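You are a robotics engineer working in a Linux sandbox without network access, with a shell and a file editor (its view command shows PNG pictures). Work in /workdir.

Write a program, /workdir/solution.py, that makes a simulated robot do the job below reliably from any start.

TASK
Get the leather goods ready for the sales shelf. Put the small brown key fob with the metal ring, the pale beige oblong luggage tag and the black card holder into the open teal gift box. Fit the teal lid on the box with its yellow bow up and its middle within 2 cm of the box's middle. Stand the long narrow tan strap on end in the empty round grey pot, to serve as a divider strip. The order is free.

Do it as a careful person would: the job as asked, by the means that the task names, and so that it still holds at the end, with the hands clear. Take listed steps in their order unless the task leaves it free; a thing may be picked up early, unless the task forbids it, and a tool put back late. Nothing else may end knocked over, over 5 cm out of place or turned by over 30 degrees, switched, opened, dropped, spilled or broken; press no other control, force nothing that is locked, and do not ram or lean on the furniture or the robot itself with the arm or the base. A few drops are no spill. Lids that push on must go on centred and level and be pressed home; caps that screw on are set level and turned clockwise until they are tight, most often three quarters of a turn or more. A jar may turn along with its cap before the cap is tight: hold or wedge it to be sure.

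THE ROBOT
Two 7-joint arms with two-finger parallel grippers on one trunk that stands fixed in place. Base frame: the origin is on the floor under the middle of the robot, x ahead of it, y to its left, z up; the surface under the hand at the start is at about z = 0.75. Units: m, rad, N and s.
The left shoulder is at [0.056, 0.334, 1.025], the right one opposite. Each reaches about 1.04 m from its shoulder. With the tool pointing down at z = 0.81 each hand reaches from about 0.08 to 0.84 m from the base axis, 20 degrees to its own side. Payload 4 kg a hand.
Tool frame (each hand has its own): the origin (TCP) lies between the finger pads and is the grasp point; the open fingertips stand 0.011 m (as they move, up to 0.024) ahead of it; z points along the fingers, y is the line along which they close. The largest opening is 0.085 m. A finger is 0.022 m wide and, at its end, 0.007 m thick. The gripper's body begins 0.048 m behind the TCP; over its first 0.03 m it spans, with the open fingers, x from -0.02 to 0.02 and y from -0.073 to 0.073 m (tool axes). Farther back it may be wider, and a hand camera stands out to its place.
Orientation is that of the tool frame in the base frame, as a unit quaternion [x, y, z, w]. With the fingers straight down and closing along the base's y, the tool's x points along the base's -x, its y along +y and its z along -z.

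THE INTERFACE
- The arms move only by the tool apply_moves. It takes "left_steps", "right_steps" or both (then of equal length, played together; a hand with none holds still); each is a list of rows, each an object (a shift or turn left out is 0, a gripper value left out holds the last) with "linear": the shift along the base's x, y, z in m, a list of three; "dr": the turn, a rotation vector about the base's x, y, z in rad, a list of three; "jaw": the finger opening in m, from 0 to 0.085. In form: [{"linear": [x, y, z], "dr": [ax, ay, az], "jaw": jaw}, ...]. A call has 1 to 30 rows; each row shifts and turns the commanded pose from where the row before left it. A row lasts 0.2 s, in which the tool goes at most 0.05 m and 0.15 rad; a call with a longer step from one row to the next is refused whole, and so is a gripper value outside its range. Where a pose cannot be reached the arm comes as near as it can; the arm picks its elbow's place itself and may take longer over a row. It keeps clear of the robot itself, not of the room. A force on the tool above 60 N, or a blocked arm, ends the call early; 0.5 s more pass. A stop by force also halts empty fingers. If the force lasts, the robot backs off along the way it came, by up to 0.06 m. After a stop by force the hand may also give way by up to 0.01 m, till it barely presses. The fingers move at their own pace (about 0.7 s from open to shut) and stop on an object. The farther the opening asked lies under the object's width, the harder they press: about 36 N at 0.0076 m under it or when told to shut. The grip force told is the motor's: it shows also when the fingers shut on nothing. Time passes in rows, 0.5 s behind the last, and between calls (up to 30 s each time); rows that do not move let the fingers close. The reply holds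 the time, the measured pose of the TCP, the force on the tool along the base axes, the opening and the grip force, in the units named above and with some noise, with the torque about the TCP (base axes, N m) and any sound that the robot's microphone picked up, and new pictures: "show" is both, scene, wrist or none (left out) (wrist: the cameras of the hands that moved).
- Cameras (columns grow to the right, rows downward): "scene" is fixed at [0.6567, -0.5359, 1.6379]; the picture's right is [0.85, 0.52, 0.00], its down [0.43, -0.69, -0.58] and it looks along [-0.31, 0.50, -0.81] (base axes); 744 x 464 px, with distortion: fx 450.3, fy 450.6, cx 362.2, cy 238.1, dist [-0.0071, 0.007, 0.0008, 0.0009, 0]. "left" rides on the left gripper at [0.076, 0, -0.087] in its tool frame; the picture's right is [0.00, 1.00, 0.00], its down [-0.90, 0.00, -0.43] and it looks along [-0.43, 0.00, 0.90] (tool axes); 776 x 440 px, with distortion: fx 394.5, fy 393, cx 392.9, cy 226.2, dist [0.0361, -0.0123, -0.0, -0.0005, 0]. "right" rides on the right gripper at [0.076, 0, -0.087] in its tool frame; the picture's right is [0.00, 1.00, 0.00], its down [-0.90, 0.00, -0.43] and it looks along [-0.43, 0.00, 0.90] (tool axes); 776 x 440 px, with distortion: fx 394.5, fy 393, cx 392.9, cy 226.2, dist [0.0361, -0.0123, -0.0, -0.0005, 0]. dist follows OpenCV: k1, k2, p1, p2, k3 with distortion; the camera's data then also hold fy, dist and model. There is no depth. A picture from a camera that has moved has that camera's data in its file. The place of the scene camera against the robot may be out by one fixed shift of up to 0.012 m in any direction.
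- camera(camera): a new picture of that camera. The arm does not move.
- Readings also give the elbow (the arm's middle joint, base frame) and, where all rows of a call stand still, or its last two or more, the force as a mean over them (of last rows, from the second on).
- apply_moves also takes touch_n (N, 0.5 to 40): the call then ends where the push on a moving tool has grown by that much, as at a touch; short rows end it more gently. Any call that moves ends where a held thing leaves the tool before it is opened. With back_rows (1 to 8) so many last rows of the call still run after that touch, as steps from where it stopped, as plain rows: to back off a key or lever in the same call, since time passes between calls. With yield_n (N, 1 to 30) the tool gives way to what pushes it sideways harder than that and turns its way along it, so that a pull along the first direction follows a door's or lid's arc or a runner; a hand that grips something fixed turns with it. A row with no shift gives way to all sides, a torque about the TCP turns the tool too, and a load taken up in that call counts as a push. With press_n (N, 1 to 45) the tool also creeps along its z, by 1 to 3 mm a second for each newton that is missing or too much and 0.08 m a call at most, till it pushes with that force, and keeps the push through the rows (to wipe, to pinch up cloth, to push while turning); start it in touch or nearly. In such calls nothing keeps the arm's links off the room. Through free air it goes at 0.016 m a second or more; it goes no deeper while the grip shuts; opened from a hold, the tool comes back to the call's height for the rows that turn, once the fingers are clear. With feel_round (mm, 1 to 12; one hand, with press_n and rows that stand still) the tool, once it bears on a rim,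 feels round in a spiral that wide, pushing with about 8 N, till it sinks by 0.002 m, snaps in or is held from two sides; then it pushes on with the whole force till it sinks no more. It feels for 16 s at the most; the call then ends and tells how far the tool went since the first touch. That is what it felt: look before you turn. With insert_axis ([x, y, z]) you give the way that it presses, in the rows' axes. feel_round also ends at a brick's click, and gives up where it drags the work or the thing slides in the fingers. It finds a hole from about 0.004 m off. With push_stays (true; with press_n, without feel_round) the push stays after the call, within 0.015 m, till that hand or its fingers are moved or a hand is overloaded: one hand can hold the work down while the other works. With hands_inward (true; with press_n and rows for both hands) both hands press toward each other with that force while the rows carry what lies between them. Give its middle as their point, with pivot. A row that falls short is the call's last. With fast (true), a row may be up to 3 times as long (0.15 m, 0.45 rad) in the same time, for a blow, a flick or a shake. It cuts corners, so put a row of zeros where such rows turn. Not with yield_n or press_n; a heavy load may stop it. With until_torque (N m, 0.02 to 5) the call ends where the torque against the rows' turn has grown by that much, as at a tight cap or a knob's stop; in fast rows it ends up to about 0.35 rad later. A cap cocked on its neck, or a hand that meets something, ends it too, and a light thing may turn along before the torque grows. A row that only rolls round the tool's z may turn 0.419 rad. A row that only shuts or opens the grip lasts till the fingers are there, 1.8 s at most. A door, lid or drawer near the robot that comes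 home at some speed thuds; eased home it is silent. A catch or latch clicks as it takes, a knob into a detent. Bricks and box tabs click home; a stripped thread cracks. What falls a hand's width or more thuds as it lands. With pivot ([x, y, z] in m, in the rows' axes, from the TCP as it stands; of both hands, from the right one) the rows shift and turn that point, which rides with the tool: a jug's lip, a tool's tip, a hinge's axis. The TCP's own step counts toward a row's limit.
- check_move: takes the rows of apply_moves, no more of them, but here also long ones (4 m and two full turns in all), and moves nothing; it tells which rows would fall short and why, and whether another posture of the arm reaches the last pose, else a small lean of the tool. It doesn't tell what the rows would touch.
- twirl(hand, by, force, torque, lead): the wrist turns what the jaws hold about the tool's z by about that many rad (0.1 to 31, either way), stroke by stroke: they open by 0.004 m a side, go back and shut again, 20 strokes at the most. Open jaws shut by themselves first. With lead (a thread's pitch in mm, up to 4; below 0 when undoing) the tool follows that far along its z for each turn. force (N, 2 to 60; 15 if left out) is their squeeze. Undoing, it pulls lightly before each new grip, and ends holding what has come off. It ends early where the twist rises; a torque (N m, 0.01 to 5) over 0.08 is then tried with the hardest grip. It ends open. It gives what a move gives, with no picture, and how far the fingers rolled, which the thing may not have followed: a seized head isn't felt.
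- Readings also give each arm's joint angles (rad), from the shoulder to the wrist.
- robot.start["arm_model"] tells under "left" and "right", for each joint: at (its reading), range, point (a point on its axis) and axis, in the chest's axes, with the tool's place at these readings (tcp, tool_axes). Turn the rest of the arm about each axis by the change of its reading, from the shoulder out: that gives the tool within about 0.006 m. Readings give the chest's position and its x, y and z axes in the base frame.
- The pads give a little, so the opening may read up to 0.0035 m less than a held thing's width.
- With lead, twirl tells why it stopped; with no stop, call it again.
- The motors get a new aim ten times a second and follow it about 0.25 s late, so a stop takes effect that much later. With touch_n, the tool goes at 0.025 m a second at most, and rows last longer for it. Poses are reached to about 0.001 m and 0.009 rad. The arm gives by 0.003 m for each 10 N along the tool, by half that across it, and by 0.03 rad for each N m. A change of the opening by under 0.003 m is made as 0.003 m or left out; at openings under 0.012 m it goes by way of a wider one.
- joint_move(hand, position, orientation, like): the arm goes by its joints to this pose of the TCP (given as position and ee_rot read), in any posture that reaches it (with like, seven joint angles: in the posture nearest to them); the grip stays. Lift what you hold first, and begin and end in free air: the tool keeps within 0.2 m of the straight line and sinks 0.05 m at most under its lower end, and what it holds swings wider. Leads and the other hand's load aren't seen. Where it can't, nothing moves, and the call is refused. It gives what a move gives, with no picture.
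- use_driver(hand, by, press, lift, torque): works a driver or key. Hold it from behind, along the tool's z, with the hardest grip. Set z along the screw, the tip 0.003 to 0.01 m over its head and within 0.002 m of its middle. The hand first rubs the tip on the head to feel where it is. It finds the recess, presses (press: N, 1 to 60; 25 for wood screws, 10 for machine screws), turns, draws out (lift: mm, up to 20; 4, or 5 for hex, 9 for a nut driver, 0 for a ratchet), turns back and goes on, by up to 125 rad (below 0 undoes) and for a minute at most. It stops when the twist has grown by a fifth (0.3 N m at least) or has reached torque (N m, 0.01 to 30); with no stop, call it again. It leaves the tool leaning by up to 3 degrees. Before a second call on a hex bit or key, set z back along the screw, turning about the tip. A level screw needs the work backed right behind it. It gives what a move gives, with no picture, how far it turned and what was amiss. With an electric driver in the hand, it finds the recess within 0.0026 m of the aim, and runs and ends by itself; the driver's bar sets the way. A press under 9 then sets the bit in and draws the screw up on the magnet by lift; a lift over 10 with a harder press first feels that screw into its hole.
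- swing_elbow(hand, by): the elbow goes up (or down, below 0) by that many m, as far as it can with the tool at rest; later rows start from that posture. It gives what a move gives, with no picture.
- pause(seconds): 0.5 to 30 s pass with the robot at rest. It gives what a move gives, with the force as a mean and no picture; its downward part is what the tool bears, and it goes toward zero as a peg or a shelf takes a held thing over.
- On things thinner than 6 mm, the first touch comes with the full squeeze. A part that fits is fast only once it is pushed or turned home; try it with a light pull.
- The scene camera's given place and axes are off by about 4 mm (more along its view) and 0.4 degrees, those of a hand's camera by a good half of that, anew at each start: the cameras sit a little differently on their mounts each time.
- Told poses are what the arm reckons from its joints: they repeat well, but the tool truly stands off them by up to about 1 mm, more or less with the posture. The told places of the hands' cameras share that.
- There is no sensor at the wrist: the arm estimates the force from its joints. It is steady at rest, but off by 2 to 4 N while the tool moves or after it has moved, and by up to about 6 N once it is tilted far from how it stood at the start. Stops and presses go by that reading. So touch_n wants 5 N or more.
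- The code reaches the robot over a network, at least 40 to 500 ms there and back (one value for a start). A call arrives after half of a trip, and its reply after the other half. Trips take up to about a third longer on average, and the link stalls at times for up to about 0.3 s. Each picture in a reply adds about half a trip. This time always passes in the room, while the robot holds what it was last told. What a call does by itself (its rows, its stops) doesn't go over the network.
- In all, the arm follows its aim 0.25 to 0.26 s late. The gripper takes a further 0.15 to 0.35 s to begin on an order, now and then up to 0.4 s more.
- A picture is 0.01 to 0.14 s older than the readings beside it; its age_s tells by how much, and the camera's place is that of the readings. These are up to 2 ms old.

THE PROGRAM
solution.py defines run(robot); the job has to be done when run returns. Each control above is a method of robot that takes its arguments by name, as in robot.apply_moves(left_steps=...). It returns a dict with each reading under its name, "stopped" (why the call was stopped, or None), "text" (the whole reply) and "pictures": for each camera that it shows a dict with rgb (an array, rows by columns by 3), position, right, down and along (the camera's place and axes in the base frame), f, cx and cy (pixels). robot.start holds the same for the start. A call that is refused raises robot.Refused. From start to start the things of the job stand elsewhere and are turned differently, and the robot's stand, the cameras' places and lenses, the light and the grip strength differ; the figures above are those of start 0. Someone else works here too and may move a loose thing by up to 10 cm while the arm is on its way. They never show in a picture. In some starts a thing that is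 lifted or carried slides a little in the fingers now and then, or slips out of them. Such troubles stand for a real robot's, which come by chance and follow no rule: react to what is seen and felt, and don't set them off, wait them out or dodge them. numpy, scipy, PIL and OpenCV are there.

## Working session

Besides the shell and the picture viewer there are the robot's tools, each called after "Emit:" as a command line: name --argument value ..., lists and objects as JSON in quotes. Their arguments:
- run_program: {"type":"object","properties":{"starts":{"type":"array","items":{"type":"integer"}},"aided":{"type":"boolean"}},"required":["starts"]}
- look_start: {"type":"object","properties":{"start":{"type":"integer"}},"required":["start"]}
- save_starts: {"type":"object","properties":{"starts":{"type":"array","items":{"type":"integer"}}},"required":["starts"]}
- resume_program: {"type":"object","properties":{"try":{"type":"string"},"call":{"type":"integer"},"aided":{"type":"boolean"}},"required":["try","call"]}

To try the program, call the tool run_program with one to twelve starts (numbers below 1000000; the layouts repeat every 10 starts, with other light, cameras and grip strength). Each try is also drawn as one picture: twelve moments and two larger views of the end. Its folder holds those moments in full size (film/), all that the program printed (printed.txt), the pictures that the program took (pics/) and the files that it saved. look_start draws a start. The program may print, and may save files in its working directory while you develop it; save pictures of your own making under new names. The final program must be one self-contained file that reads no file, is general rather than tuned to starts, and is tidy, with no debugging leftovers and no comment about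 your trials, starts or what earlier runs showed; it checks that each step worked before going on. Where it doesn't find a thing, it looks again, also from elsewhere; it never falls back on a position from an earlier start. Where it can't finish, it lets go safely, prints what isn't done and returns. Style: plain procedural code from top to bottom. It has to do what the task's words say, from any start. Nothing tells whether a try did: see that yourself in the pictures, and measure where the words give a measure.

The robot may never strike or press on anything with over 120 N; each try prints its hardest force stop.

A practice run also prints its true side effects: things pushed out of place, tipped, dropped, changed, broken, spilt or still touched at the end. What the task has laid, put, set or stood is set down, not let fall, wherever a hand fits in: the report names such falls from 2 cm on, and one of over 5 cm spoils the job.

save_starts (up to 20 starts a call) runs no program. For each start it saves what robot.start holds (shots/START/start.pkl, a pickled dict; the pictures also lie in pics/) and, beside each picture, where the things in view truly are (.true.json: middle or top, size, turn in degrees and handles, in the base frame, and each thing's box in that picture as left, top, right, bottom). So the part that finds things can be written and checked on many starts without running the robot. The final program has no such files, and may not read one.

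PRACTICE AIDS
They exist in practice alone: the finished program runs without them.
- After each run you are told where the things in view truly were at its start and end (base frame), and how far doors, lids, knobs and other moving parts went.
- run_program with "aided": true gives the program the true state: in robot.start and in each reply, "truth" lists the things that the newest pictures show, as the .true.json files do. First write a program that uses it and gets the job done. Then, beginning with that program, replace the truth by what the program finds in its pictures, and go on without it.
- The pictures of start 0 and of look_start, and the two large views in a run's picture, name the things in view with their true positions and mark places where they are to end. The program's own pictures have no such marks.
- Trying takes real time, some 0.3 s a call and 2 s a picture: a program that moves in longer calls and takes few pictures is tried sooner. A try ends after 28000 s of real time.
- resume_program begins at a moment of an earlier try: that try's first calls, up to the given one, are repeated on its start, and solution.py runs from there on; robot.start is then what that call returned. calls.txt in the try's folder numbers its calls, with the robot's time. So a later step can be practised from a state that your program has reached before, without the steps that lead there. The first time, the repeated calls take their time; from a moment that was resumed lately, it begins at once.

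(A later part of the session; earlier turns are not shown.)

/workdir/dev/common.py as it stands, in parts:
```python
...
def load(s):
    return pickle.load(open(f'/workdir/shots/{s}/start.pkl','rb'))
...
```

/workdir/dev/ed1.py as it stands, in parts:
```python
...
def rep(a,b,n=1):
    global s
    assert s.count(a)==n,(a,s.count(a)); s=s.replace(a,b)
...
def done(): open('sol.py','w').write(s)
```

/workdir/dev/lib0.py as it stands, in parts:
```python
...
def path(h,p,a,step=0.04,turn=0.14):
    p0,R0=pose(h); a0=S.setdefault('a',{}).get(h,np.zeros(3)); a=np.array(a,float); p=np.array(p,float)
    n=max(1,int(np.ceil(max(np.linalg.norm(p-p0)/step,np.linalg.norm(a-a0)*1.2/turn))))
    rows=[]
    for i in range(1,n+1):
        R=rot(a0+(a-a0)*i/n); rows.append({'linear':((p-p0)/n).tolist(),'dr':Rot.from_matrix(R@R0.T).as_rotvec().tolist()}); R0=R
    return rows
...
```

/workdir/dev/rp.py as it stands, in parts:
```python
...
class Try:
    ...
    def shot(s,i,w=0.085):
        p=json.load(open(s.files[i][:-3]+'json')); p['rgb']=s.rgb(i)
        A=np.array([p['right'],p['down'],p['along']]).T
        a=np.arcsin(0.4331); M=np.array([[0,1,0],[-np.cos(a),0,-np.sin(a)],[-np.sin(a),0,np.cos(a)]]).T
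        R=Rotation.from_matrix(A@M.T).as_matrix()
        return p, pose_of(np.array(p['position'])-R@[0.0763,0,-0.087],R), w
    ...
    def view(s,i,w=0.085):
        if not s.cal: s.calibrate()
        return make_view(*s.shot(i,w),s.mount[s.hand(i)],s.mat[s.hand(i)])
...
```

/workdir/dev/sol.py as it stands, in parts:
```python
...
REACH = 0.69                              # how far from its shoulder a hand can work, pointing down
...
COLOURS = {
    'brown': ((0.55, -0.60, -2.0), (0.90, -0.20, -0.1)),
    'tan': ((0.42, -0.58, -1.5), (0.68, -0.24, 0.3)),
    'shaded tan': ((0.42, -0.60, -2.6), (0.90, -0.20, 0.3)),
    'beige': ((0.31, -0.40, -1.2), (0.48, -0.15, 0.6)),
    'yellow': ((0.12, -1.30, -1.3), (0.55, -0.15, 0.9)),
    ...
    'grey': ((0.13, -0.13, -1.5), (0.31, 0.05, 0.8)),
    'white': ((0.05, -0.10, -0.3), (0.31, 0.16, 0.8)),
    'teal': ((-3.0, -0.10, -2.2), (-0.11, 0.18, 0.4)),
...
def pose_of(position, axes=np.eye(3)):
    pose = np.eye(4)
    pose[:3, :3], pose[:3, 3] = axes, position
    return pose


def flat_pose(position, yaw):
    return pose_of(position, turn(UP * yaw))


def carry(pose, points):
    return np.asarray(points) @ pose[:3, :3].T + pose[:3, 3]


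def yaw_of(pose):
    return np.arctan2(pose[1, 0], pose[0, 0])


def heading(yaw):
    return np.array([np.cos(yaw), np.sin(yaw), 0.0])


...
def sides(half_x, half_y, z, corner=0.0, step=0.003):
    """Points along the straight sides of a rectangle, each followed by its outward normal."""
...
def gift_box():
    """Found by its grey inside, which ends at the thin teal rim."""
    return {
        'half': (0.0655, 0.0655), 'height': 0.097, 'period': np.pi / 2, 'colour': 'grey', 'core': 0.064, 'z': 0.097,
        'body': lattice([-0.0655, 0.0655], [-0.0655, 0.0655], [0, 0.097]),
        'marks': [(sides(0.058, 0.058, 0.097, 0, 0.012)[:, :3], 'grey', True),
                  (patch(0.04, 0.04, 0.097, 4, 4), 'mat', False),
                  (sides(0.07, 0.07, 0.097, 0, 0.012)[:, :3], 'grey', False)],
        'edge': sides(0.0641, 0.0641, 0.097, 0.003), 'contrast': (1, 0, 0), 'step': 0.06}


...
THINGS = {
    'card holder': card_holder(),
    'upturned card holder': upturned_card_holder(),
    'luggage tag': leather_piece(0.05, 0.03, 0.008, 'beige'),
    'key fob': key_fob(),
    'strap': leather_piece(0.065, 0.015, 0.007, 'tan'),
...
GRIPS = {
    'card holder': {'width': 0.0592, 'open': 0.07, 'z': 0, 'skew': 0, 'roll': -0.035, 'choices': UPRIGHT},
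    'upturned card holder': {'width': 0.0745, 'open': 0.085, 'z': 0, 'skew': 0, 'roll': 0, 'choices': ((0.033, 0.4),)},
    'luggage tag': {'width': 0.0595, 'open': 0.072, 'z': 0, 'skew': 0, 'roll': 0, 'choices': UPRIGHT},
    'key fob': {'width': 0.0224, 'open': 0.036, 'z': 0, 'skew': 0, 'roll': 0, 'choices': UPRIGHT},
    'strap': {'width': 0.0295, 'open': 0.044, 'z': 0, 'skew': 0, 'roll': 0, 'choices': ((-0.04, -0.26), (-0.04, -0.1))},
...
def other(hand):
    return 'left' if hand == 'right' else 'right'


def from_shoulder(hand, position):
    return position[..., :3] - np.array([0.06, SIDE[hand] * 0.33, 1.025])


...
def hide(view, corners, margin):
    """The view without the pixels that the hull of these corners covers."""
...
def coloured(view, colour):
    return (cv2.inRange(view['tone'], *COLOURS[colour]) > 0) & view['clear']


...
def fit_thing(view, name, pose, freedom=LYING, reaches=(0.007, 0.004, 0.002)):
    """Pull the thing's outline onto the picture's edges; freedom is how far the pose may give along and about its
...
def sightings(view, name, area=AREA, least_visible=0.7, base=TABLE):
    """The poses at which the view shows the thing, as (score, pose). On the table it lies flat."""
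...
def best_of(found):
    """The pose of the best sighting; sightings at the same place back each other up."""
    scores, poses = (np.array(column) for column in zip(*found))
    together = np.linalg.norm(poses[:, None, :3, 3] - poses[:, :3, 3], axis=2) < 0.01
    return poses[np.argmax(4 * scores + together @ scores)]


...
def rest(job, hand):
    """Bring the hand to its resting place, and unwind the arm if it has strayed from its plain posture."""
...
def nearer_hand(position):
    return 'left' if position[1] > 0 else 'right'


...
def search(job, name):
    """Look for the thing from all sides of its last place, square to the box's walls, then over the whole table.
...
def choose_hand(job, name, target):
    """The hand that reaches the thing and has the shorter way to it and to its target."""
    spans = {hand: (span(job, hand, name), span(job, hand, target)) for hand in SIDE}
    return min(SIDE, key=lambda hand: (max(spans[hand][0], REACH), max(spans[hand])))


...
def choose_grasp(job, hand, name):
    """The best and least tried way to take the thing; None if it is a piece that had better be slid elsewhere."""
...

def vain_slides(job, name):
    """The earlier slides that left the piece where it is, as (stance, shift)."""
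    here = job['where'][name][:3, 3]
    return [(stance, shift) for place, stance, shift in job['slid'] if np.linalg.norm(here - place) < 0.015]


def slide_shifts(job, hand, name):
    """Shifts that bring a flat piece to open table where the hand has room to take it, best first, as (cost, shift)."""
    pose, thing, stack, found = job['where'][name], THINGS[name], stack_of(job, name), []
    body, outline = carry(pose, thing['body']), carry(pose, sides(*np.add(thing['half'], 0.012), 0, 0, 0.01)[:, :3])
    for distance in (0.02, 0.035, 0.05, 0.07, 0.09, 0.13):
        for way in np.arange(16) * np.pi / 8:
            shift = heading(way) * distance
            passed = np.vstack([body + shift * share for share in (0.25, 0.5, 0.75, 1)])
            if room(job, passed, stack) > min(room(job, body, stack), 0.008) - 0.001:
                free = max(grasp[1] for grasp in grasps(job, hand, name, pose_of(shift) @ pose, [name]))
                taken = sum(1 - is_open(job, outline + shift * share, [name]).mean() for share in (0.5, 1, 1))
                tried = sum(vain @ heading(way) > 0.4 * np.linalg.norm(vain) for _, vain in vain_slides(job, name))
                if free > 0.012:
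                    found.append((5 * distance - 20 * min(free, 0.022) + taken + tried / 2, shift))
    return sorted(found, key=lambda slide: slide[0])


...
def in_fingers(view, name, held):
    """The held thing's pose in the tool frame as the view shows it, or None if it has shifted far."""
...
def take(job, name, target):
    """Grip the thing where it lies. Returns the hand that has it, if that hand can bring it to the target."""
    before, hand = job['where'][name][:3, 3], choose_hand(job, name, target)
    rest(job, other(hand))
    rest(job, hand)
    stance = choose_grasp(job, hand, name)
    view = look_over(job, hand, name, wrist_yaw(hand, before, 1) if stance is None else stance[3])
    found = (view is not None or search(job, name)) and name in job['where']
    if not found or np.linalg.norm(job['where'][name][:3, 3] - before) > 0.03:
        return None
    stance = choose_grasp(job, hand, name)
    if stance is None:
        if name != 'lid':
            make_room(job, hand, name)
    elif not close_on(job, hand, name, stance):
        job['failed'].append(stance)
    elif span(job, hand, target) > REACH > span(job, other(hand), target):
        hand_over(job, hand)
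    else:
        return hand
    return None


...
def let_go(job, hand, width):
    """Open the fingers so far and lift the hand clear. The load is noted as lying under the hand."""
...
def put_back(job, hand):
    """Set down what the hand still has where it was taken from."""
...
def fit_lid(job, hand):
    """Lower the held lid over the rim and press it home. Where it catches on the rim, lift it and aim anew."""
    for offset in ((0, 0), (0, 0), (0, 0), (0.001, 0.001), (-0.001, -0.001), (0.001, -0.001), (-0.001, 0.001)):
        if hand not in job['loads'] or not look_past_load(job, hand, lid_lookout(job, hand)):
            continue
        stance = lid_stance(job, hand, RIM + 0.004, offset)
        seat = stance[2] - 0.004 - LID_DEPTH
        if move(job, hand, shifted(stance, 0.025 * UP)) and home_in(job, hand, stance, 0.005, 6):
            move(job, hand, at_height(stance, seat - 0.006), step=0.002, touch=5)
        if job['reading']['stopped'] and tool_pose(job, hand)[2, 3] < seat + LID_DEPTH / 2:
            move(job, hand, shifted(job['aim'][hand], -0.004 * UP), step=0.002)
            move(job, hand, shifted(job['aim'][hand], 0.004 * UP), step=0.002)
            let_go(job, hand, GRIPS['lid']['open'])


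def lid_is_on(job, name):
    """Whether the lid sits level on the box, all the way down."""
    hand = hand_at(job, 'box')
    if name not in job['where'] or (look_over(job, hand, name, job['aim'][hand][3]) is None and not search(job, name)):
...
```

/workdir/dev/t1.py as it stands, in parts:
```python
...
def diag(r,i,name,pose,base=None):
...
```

View /workdir/view/s.png

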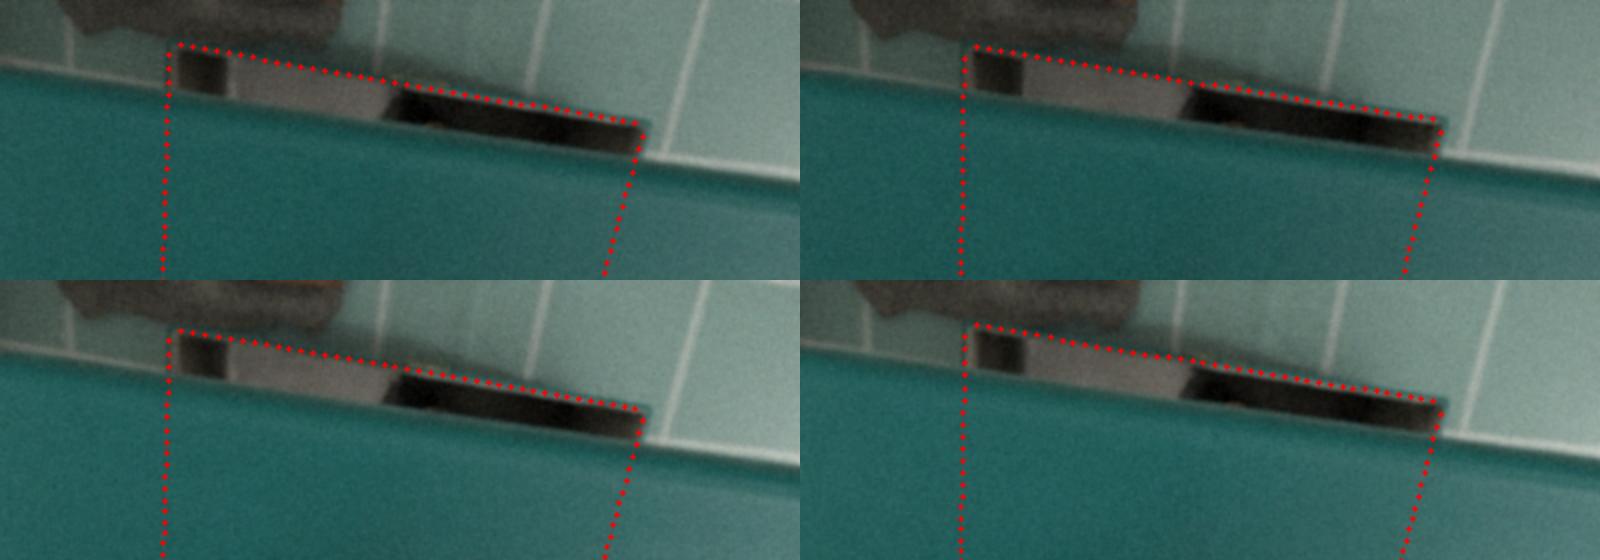

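```bash
cd /workdir && cat > dev/tlook.py <<'EOF'
import sys; sys.path.insert(0,'/workdir/dev')
from rp import *
import copy
from multiprocessing import Pool
COLOURS['shaded grey']=((0.13,-0.2,-3.5),(0.33,0.05,0.8))
old=THINGS['box']; new=copy.deepcopy(old); new['marks'][0]=(new['marks'][0][0],'shaded grey',True)
def one(run):
    t=Try(run); out=[]
    n=min(len(t.files),70)
    res={}
    for key,th in (('old',old),('new',new)):
        THINGS['box']=th
        f=[s for i in range(6) for s in sightings(t.view(i),'box')]
        b=best_of(f); res[key]=b
        false=[(round(s,2),p[:2,3].round(2).tolist()) for s,p in f if np.linalg.norm(p[:2,3]-b[:2,3])>0.01]
        out.append(f'{key}: n={len(f)} best={max(s for s,p in f):.2f} false={false}')
    box=res['old']
    for i in range(11,n):
        p,tool,w=t.shot(i)
        if tool[2,3]<0.95 or np.linalg.norm(tool[:2,3]-box[:2,3])>0.04: continue
        v=t.view(i,0.018)
        if coloured(v,'teal').mean()<0.3: continue
        held=pose_of([0,0,0.0527], np.diag([-1.,1,-1]))@flat_pose(np.zeros(3),-0.13)
        h=in_fingers(v,'lid',held)
        if h is None: out.append(f'{i} no held'); continue
        v=hide(v,carry(v['tool']@h,THINGS['lid']['body']),3)
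        s=f'{i}:'
        for key,th in (('old',old),('new',new)):
            THINGS['box']=th
            pose,q,vis=fit_thing(v,'box',box); s+=f' {key} q={q:.2f} vis={vis:.2f}'
        # displaced assumption
        worst=0
        for d in (0.03,0.06):
            for a in np.arange(8)*np.pi/4:
                pose,q,vis=fit_thing(v,'box',pose_of(heading(a+yaw_of(box))*d)@box)
                if vis>0.15: worst=max(worst,q)
        out.append(s+f' displaced max {worst:.2f}')
    return run+' | '+' | '.join(out)
runs=sorted(os.path.basename(r) for r in glob.glob('/workdir/runs/03[278]_start*'))
with Pool(6) as p:
    for r in p.imap(one,runs): print(r,flush=True)
EOF
nproc; time python dev/tlook.py
```

```text
2
032_start500 | old: n=4 best=0.88 false=[] | new: n=4 best=0.88 false=[]
032_start501 | old: n=4 best=0.94 false=[] | new: n=4 best=0.94 false=[]
032_start502 | old: n=4 best=0.73 false=[] | new: n=4 best=0.73 false=[] | 24: old q=0.83 vis=0.23 new q=0.92 vis=0.23 displaced max 0.64
032_start503 | old: n=3 best=0.84 false=[] | new: n=3 best=0.84 false=[]
032_start504 | old: n=4 best=0.96 false=[] | new: n=4 best=0.96 false=[]
032_start505 | old: n=4 best=0.91 false=[] | new: n=4 best=0.91 false=[]
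032_start506 | old: n=4 best=0.91 false=[] | new: n=4 best=0.91 false=[]
032_start507 | old: n=4 best=0.74 false=[] | new: n=4 best=0.74 false=[]
032_start508 | old: n=4 best=0.88 false=[] | new: n=4 best=0.88 false=[]
032_start509 | old: n=3 best=0.82 false=[] | new: n=3 best=0.82 false=[] | 26: old q=0.67 vis=0.28 new q=0.89 vis=0.28 displaced max 0.52
037_start18 | old: n=4 best=0.85 false=[] | new: n=4 best=0.85 false=[]
037_start504 | old: n=4 best=0.96 false=[] | new: n=4 best=0.96 false=[]
038_start510 | old: n=4 best=0.87 false=[] | new: n=4 best=0.87 false=[]
038_start511 | old: n=4 best=0.94 false=[] | new: n=4 best=0.94 false=[]
038_start512 | old: n=4 best=0.72 false=[] | new: n=4 best=0.72 false=[]
038_start513 | old: n=3 best=0.82 false=[] | new: n=3 best=0.82 false=[]
038_start514 | old: n=3 best=0.96 false=[] | new: n=3 best=0.96 false=[]
038_start515 | old: n=3 best=0.89 false=[] | new: n=3 best=0.89 false=[]
038_start516 | old: n=4 best=0.90 false=[] | new: n=4 best=0.90 false=[] | 27: old q=0.44 vis=0.28 new q=0.67 vis=0.28 displaced max 0.43
038_start517 | old: n=4 best=0.72 false=[] | new: n=4 best=0.72 false=[]
038_start518 | old: n=4 best=0.79 false=[] | new: n=4 best=0.79 false=[]
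038_start519 | old: n=3 best=0.72 false=[] | new: n=3 best=0.72 false=[]
real	0m47.238s
user	1m30.374s
sys	0m2.456s
```

```bash
cd /workdir && sed -i "s/if coloured(v,'teal').mean()<0.3: continue/if coloured(v,'teal').mean()<0.17: continue/; s/out.append(f'{key}: n=.*/pass/; s/Pool(6)/Pool(2)/" dev/tlook.py && time python dev/tlook.py
```

```text
032_start500 | 32: old q=1.00 vis=0.28 new q=1.00 vis=0.28 displaced max 0.60
032_start501 | 26: old q=0.79 vis=0.28 new q=0.87 vis=0.28 displaced max 0.55
032_start502 | 24: old q=0.83 vis=0.23 new q=0.92 vis=0.23 displaced max 0.64
032_start503 | 26: old q=0.83 vis=0.28 new q=1.00 vis=0.28 displaced max 0.52
032_start504 | 
032_start505 | 26: old q=0.38 vis=0.28 new q=0.77 vis=0.28 displaced max 0.52
032_start506 | 40: old q=0.46 vis=0.28 new q=0.69 vis=0.28 displaced max 0.43
032_start507 | 24: old q=0.77 vis=0.26 new q=1.00 vis=0.26 displaced max 0.64
032_start508 | 24: old q=0.67 vis=0.28 new q=0.67 vis=0.28 displaced max 0.55
032_start509 | 26: old q=0.67 vis=0.28 new q=0.89 vis=0.28 displaced max 0.52
037_start18 | 24: old q=0.79 vis=0.28 new q=0.86 vis=0.28 displaced max 0.46
037_start504 | 24: old q=0.75 vis=0.28 new q=1.00 vis=0.28 displaced max 0.58
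038_start510 | 29: old q=0.92 vis=0.29 new q=0.92 vis=0.29 displaced max 0.53
038_start511 | 26: old q=0.65 vis=0.28 new q=0.87 vis=0.28 displaced max 0.51
038_start512 | 26: old q=0.75 vis=0.24 new q=0.92 vis=0.24 displaced max 0.78 | 27: old q=0.75 vis=0.26 new q=0.92 vis=0.26 displaced max 0.66 | 28: old q=0.83 vis=0.28 new q=1.00 vis=0.28 displaced max 0.62
038_start513 | 45 no held | 48: old q=0.83 vis=0.28 new q=1.00 vis=0.28 displaced max 0.53
038_start514 | 24: old q=0.83 vis=0.28 new q=1.00 vis=0.28 displaced max 0.63
038_start515 | 26: old q=0.22 vis=0.28 new q=0.61 vis=0.28 displaced max 0.35 | 30: old q=0.33 vis=0.28 new q=0.56 vis=0.28 displaced max 0.36 | 34: old q=0.33 vis=0.28 new q=0.56 vis=0.28 displaced max 0.44 | 38: old q=0.44 vis=0.28 new q=0.61 vis=0.28 displaced max 0.34
038_start516 | 27: old q=0.44 vis=0.28 new q=0.67 vis=0.28 displaced max 0.43
038_start517 | 24: old q=0.80 vis=0.18 new q=1.00 vis=0.18 displaced max 0.34
038_start518 | 24: old q=0.79 vis=0.28 new q=0.86 vis=0.28 displaced max 0.60
038_start519 | 26: old q=0.83 vis=0.28 new q=1.00 vis=0.28 displaced max 0.72
real	0m45.909s
user	1m28.093s
sys	0m1.907s
```

```bash
cd /workdir; python dev/rp.py 038_start513 $(seq 10 30)
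```

```text
10 left [0.4186 0.2668 0.9893 1.4762 0.0004 0.0022]
11 left [ 0.4216  0.2667  0.7666  1.4687  0.0036 -0.0298]
12 left [0.5404 0.1501 0.884  0.7726 0.0052 0.0004]
13 left [ 0.5402  0.1494  0.9888  0.7646  0.0037 -0.0003]
14 right [ 0.3719 -0.3688  0.9899 -2.6829 -0.0014 -0.001 ]
15 right [ 0.3721 -0.3695  0.7652 -2.683   0.0017  0.0028]
16 right [ 0.5262  0.1366  0.9899 -3.1398  0.0031  0.0024]
17 left [0.5414 0.0517 0.9888 0.4772 0.0051 0.0026]
18 left [ 0.4699  0.0535  0.9894  0.005  -0.0003  0.0013]
19 left [ 0.5403 -0.0173  0.9896  1.5697 -0.0005 -0.0015]
20 left [ 0.5391  0.1489  0.9885  1.5698 -0.0006 -0.0019]
21 left [ 0.5555  0.0003  0.9893 -0.2182  0.0015 -0.0011]
22 left [0.4849 0.0006 0.9891 0.0029 0.0022 0.0044]
23 left [ 0.5542 -0.0679  0.9894  1.5685 -0.0019  0.0013]
24 left [ 0.5556  0.0025  0.7672 -0.2624  0.2016  0.0017]
25 left [ 0.5395  0.1484  0.9888 -0.2668  0.0026 -0.0013]
26 left [ 0.5531  0.0054  0.991   2.8775  0.0038 -0.0027]
27 left [0.4818 0.0021 0.9887 0.0083 0.0015 0.0046]
28 left [ 0.5521 -0.0661  0.9882  1.5733  0.0025 -0.004 ]
29 left [ 0.5552  0.0039  0.7673  2.851  -0.2006 -0.0004]
30 left [ 0.5383  0.1487  0.9892  2.8485 -0.0003 -0.0031]
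```

View /workdir/view/s.png

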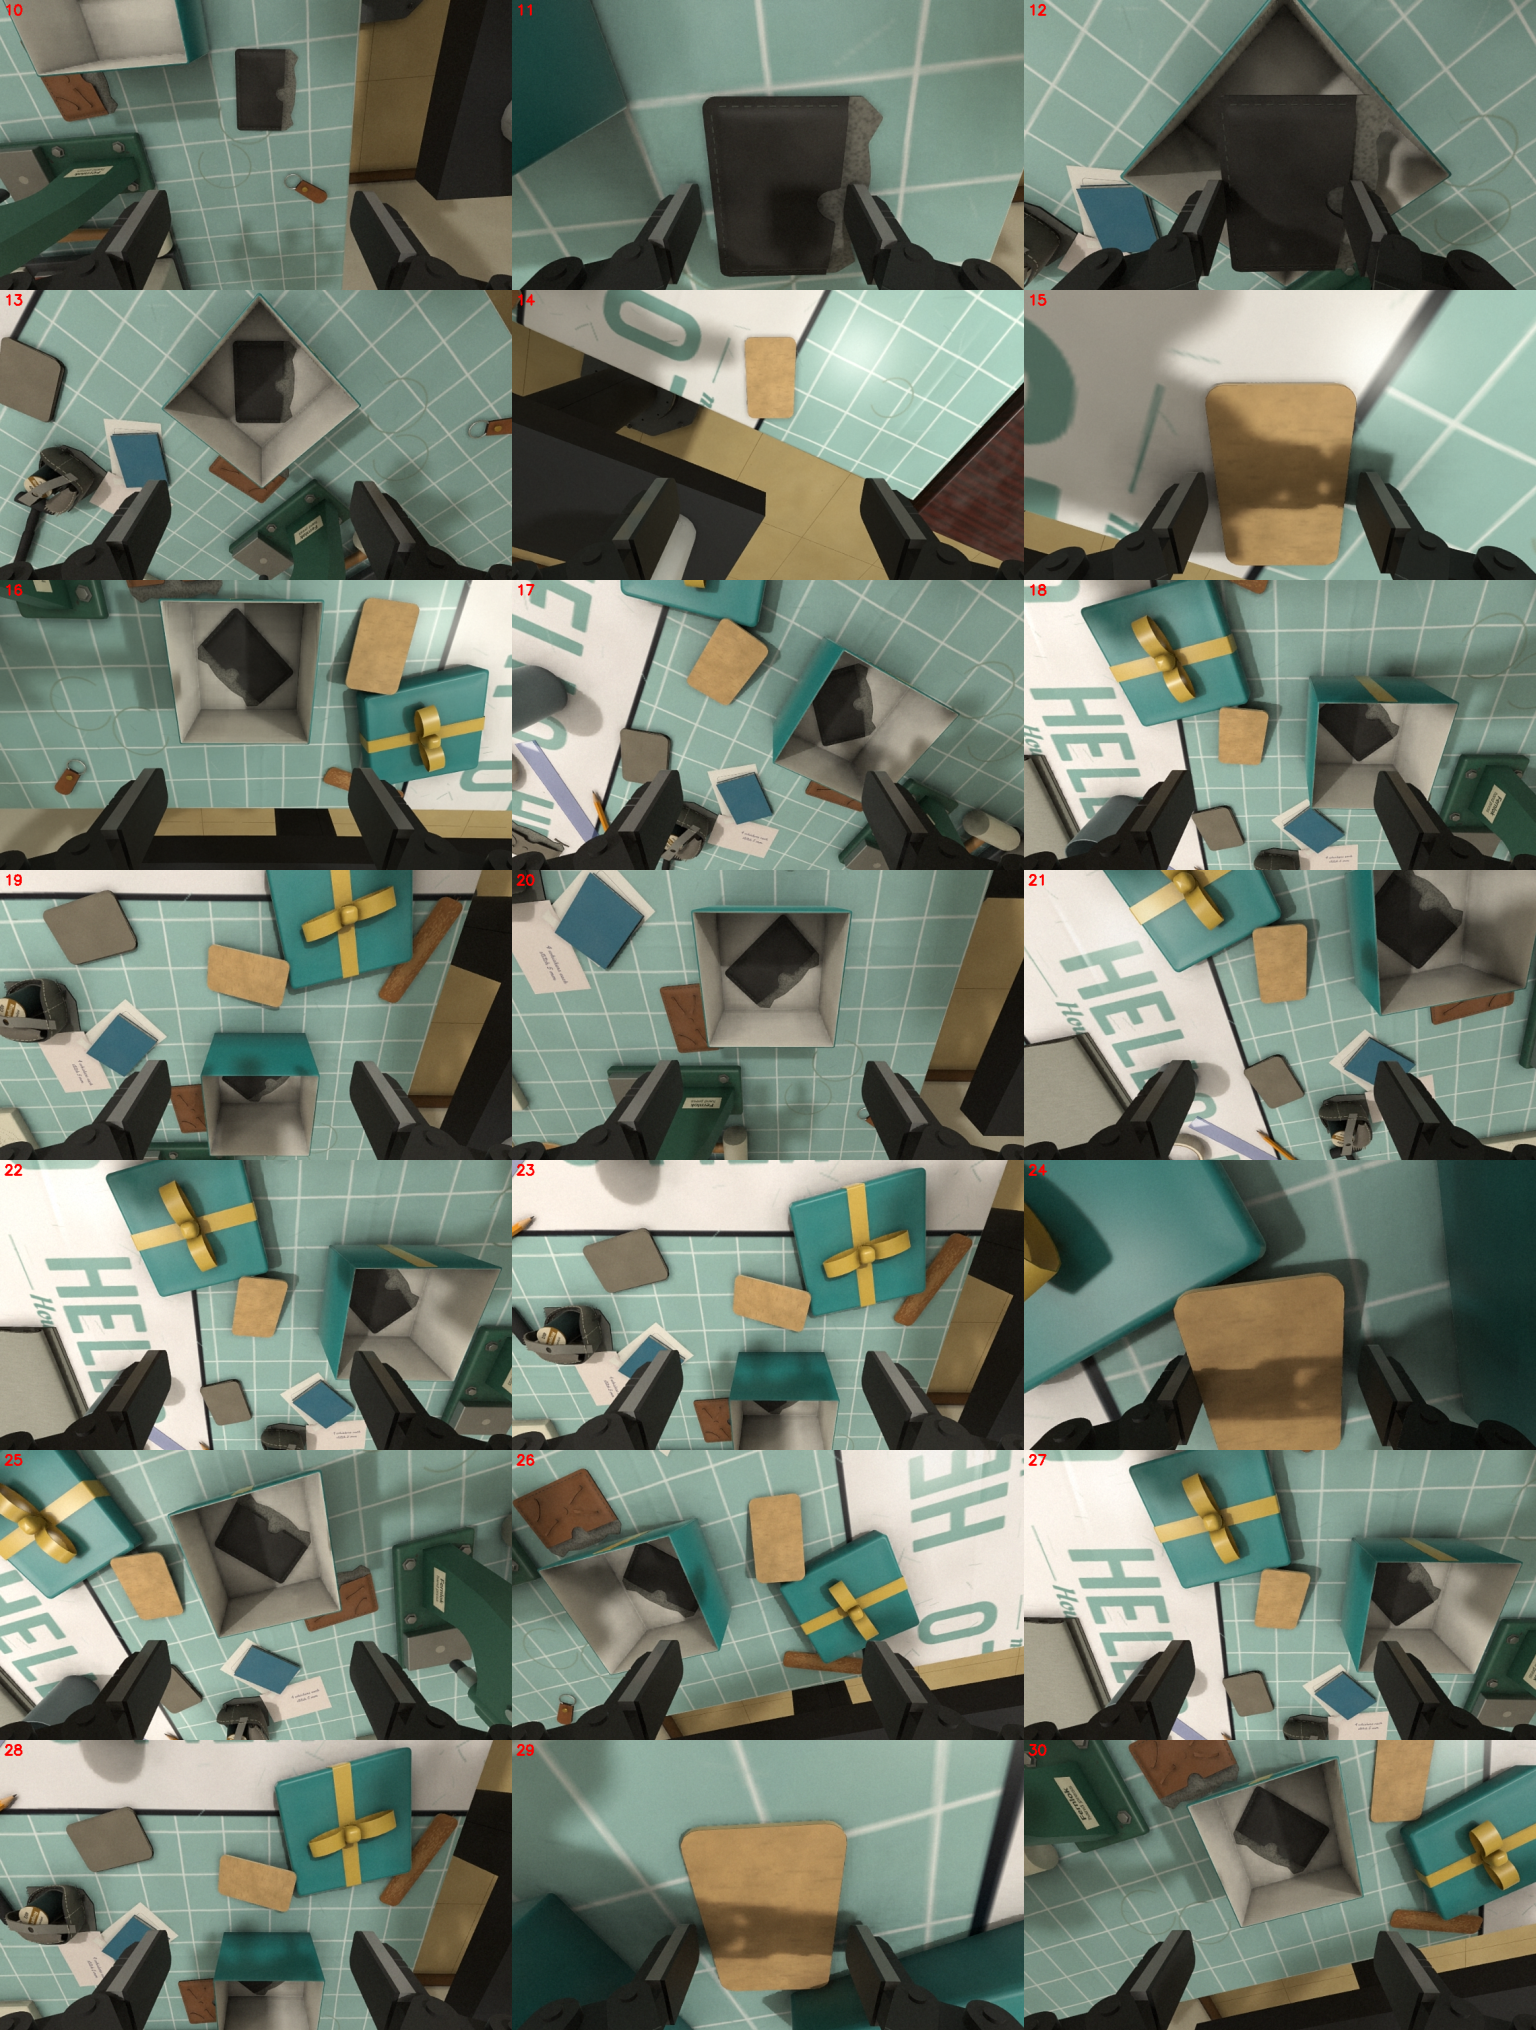

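```bash
cd /workdir/dev && cat ed1.py && cat > e_v10.py <<'EOF'
exec(open('ed1.py').read())
rep("""    'white': ((0.05""", """    'shaded grey': ((0.13, -0.20, -3.5), (0.33, 0.05, 0.8)),
    'white': ((0.05""", 1)
rep("""[(sides(0.058, 0.058, 0.097, 0, 0.012)[:, :3], 'grey', True),""", """[(sides(0.058, 0.058, 0.097, 0, 0.012)[:, :3], 'shaded grey', True),""", 1)
rep('''def vain_slides(job, name):''', '''def plan_grasp(job, name, target):
    """The hand that is to take the thing, and how. The other hand steps in where only it can; if neither can, this
    gives the hand that is nearer to the thing, and None."""
    first = choose_hand(job, name, target)
    for hand in (other(first), first):
        rest(job, hand)
    for hand in (first, other(first)):
        stance = choose_grasp(job, hand, name)
        if stance is not None:
            return hand, stance
    return nearer_hand(job['where'][name][:3, 3]), None


def vain_slides(job, name):''', 1)
rep('''    before, hand = job['where'][name][:3, 3], choose_hand(job, name, target)
    rest(job, other(hand))
    rest(job, hand)
    stance = choose_grasp(job, hand, name)
''', '''    before = job['where'][name][:3, 3]
    hand, stance = plan_grasp(job, name, target)
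''', 1)
rep('''                if free > 0.012:
                    found.append((5 * distance - 20 * min(free, 0.022) + taken + tried / 2, shift))
''', '''                far = max(0, np.hypot(*from_shoulder(hand, pose[:3, 3] + shift)[:2]) - REACH + 0.09)
                if free > 0.012:
                    found.append((5 * distance - 20 * min(free, 0.022) + taken + tried / 2 + 10 * far, shift))
''', 1)
rep('''    """Lower the held lid over the rim and press it home. Where it catches on the rim, lift it and aim anew."""
''', '''    """Lower the held lid over the rim and press it home. Where it catches on the rim, lift it and aim anew;
    if that doesn't help, put it back and look at the box again."""
''', 1)
rep('''            let_go(job, hand, GRIPS['lid']['open'])

''', '''            let_go(job, hand, GRIPS['lid']['open'])
    if hand in job['loads']:
        put_back(job, hand)
        search(job, 'box')

''', 1)
done()
EOF
python e_v10.py && diff sol_v9.py sol.py
```

```text
import re
s=open('sol.py').read()
def rep(a,b,n=1):
    global s
    assert s.count(a)==n,(a,s.count(a)); s=s.replace(a,b)
def fn(name,new):
    global s
    m=re.search(r'^def %s\(.*?(?=^\n\n(?:def |# ---|[A-Z_]+ = )|\Z)'%name,s,re.S|re.M); assert m,name
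    s=s[:m.start()]+(new.strip('\n')+'\n' if new else '')+s[m.end()+(0 if new else 2):]
def done(): open('sol.py','w').write(s)
42a43
>     'shaded grey': ((0.13, -0.20, -3.5), (0.33, 0.05, 0.8)),
177c178
<         'marks': [(sides(0.058, 0.058, 0.097, 0, 0.012)[:, :3], 'grey', True),
---
>         'marks': [(sides(0.058, 0.058, 0.097, 0, 0.012)[:, :3], 'shaded grey', True),
908a910,922
> def plan_grasp(job, name, target):
>     """The hand that is to take the thing, and how. The other hand steps in where only it can; if neither can, this
>     gives the hand that is nearer to the thing, and None."""
>     first = choose_hand(job, name, target)
>     for hand in (other(first), first):
>         rest(job, hand)
>     for hand in (first, other(first)):
>         stance = choose_grasp(job, hand, name)
>         if stance is not None:
>             return hand, stance
>     return nearer_hand(job['where'][name][:3, 3]), None
> 
> 
926a941
>                 far = max(0, np.hypot(*from_shoulder(hand, pose[:3, 3] + shift)[:2]) - REACH + 0.09)
928c943
<                     found.append((5 * distance - 20 * min(free, 0.022) + taken + tried / 2, shift))
---
>                     found.append((5 * distance - 20 * min(free, 0.022) + taken + tried / 2 + 10 * far, shift))
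1146,1149c1161,1162
<     before, hand = job['where'][name][:3, 3], choose_hand(job, name, target)
<     rest(job, other(hand))
<     rest(job, hand)
<     stance = choose_grasp(job, hand, name)
---
>     before = job['where'][name][:3, 3]
>     hand, stance = plan_grasp(job, name, target)
1291c1304,1305
<     """Lower the held lid over the rim and press it home. Where it catches on the rim, lift it and aim anew."""
---
>     """Lower the held lid over the rim and press it home. Where it catches on the rim, lift it and aim anew;
>     if that doesn't help, put it back and look at the box again."""
1302a1317,1319
>     if hand in job['loads']:
>         put_back(job, hand)
>         search(job, 'box')
```

```bash
cd /workdir && ls shots | head -30; python - <<'EOF'
import json,glob,numpy as np
for s in range(200,210):
    items={}
    for f in glob.glob(f'shots/{s}/pics/*.true.json'):
        d=json.load(open(f))
        L=d if isinstance(d,list) else d.get('things',d)
        for it in (L if isinstance(L,list) else L.values()):
            items[it['name']]=it
    if s==200: print(list(items)); print(next(iter(items.values())))
    row=[]
    for n,it in items.items():
        if any(k in n for k in ('gift','lid','pot','strap','fob','tag','card holder')):
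            p=np.array(it.get('middle',it.get('top')))
            row.append(f"{n[-10:]}({p[0]:.2f},{p[1]:.2f}) L{np.hypot(p[0]-.06,p[1]-.33):.2f} R{np.hypot(p[0]-.06,p[1]+.33):.2f}")
    print(s,' | '.join(sorted(row)))
EOF
```

```text
0
1
10
11
12
13
14
15
16
17
18
19
2
200
201
202
203
204
205
206
207
208
209
210
211
212
213
214
215
216
['leather key fob', 'gift box', 'leather luggage tag', 'plain card holder', 'box lid', 'leather strap', 'rivet press lever', 'rivet press ram', 'brown whisker', 'crooked brown whisker', 'brown nose', 'brown cat holder', 'nylon mallet']
{'name': 'leather key fob', 'centre': [0.583, 0.253, 0.753], 'size': [0.073, 0.027, 0.007], 'yaw': -170.0, 'tilt': 0, 'foot_top_z': [0.75, 0.757], 'box': [363, 189, 394, 248]}Traceback (most recent call last):
  File "<stdin>", line 14, in <module>
IndexError: too many indices for array: array is 0-dimensional, but 1 were indexed
```

```bash
cd /workdir && python - <<'EOF'
import json,glob,numpy as np
for s in range(200,210):
    items={}
    for f in glob.glob(f'shots/{s}/pics/*.true.json'):
        d=json.load(open(f))
        L=d if isinstance(d,list) else d.get('things',d)
        for it in (L if isinstance(L,list) else L.values()):
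            items[it['name']]=it
    row=[]
    for n,it in items.items():
        if any(k in n for k in ('gift','lid','pot','cup','strap','fob','tag','card holder')):
            p=np.array(it['centre'])
            row.append(f"{n[-5:]}({p[0]:.2f},{p[1]:.2f}) L{np.hypot(p[0]-.06,p[1]-.33):.2f} R{np.hypot(p[0]-.06,p[1]+.33):.2f}")
    print(s,' | '.join(sorted(row)))
    if s==203: print(list(items))
EOF
```

```text
200 e tag(0.45,-0.12) L0.60 R0.44 | older(0.46,0.36) L0.40 R0.80 | strap(0.51,-0.00) L0.56 R0.55 | t box(0.48,0.11) L0.48 R0.61 | x lid(0.65,-0.11) L0.73 R0.62 | y fob(0.58,0.25) L0.53 R0.78
201 e tag(0.50,-0.26) L0.73 R0.45 | h pot(0.44,-0.33) L0.76 R0.38 | older(0.35,0.38) L0.30 R0.77 | strap(0.38,-0.00) L0.46 R0.46 | t box(0.52,0.08) L0.52 R0.61 | x lid(0.55,-0.13) L0.67 R0.53 | y fob(0.39,0.28) L0.34 R0.69Traceback (most recent call last):
  File "<stdin>", line 12, in <module>
KeyError: 'centre'
```

```bash
cd /workdir && python - <<'EOF'
import json,glob,numpy as np
for s in range(10):
    items={}
    for f in glob.glob(f'shots/{200+s}/pics/*.true.json')+glob.glob(f'shots/{210+s}/pics/*.true.json')+glob.glob(f'shots/{s}/pics/*.true.json'):
        d=json.load(open(f))
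        L=d if isinstance(d,list) else d.get('things',d)
        for it in (L if isinstance(L,list) else L.values()):
            if 'centre' in it or 'top' in it: items[it['name']]=it
    row=[]
    for n,it in items.items():
        if any(k in n for k in ('gift','lid','pot','cup','strap','fob','tag','card holder')):
            p=np.array(it.get('centre',it.get('top')))
            row.append(f"{n[-5:]}({p[0]:.2f},{p[1]:.2f}) L{np.hypot(p[0]-.06,p[1]-.33):.2f} R{np.hypot(p[0]-.06,p[1]+.33):.2f}")
    print(s,' | '.join(sorted(row)))
EOF
```

```text
0 e tag(0.45,-0.12) L0.60 R0.44 | h pot(0.49,-0.36) L0.81 R0.43 | older(0.46,0.36) L0.40 R0.80 | strap(0.51,-0.00) L0.56 R0.55 | t box(0.48,0.11) L0.48 R0.61 | x lid(0.65,-0.11) L0.73 R0.62 | y fob(0.58,0.25) L0.53 R0.78
1 e tag(0.50,-0.26) L0.73 R0.45 | h pot(0.44,-0.33) L0.76 R0.38 | older(0.35,0.38) L0.30 R0.77 | strap(0.38,-0.00) L0.46 R0.46 | t box(0.52,0.08) L0.52 R0.61 | x lid(0.55,-0.13) L0.67 R0.53 | y fob(0.39,0.28) L0.34 R0.69
2 e tag(0.43,-0.14) L0.60 R0.42 | h pot(0.46,-0.39) L0.82 R0.40 | older(0.52,0.24) L0.47 R0.74 | strap(0.40,0.03) L0.46 R0.49 | t box(0.59,0.10) L0.58 R0.68 | x lid(0.61,-0.14) L0.73 R0.58 | y fob(0.39,0.35) L0.33 R0.76
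3 e tag(0.37,-0.37) L0.77 R0.31 | h pot(0.70,-0.20) L0.83 R0.65 | older(0.41,0.27) L0.36 R0.69 | strap(0.35,-0.03) L0.46 R0.42 | t box(0.54,0.15) L0.51 R0.68 | x lid(0.45,-0.07) L0.56 R0.47 | y fob(0.36,0.42) L0.32 R0.81
4 e tag(0.52,-0.14) L0.66 R0.50 | h pot(0.38,-0.28) L0.69 R0.32 | older(0.35,0.18) L0.33 R0.58 | strap(0.31,-0.16) L0.55 R0.30 | t box(0.40,-0.03) L0.50 R0.46 | x lid(0.51,-0.30) L0.78 R0.45 | y fob(0.43,0.30) L0.37 R0.73
5 e tag(0.45,-0.38) L0.81 R0.39 | h pot(0.54,-0.37) L0.84 R0.48 | older(0.43,0.34) L0.37 R0.76 | strap(0.41,0.15) L0.39 R0.60 | t box(0.54,0.10) L0.53 R0.64 | x lid(0.43,-0.22) L0.66 R0.39 | y fob(0.53,0.44) L0.48 R0.90
6 e tag(0.42,-0.36) L0.78 R0.37 | h pot(0.73,-0.23) L0.87 R0.68 | older(0.37,0.16) L0.35 R0.58 | strap(0.37,-0.12) L0.55 R0.37 | t box(0.54,0.10) L0.53 R0.64 | x lid(0.53,-0.12) L0.65 R0.51 | y fob(0.46,0.44) L0.41 R0.87
7 e tag(0.58,-0.40) L0.89 R0.52 | h pot(0.43,-0.32) L0.75 R0.37 | older(0.42,0.39) L0.36 R0.80 | strap(0.43,-0.06) L0.54 R0.46 | t box(0.59,0.10) L0.58 R0.68 | x lid(0.69,-0.24) L0.85 R0.63 | y fob(0.58,0.23) L0.53 R0.77
8 e tag(0.48,-0.31) L0.76 R0.42 | h pot(0.60,-0.22) L0.77 R0.55 | older(0.33,0.26) L0.28 R0.65 | strap(0.32,-0.15) L0.55 R0.32 | t box(0.33,0.05) L0.39 R0.46 | x lid(0.52,-0.01) L0.57 R0.56 | y fob(0.44,0.38) L0.39 R0.81
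9 e tag(0.39,-0.38) L0.78 R0.34 | h pot(0.60,-0.30) L0.83 R0.54 | older(0.41,0.18) L0.38 R0.62 | strap(0.44,0.07) L0.46 R0.55 | t box(0.59,0.15) L0.56 R0.72 | x lid(0.56,-0.06) L0.63 R0.57 | y fob(0.39,0.31) L0.33 R0.72
```

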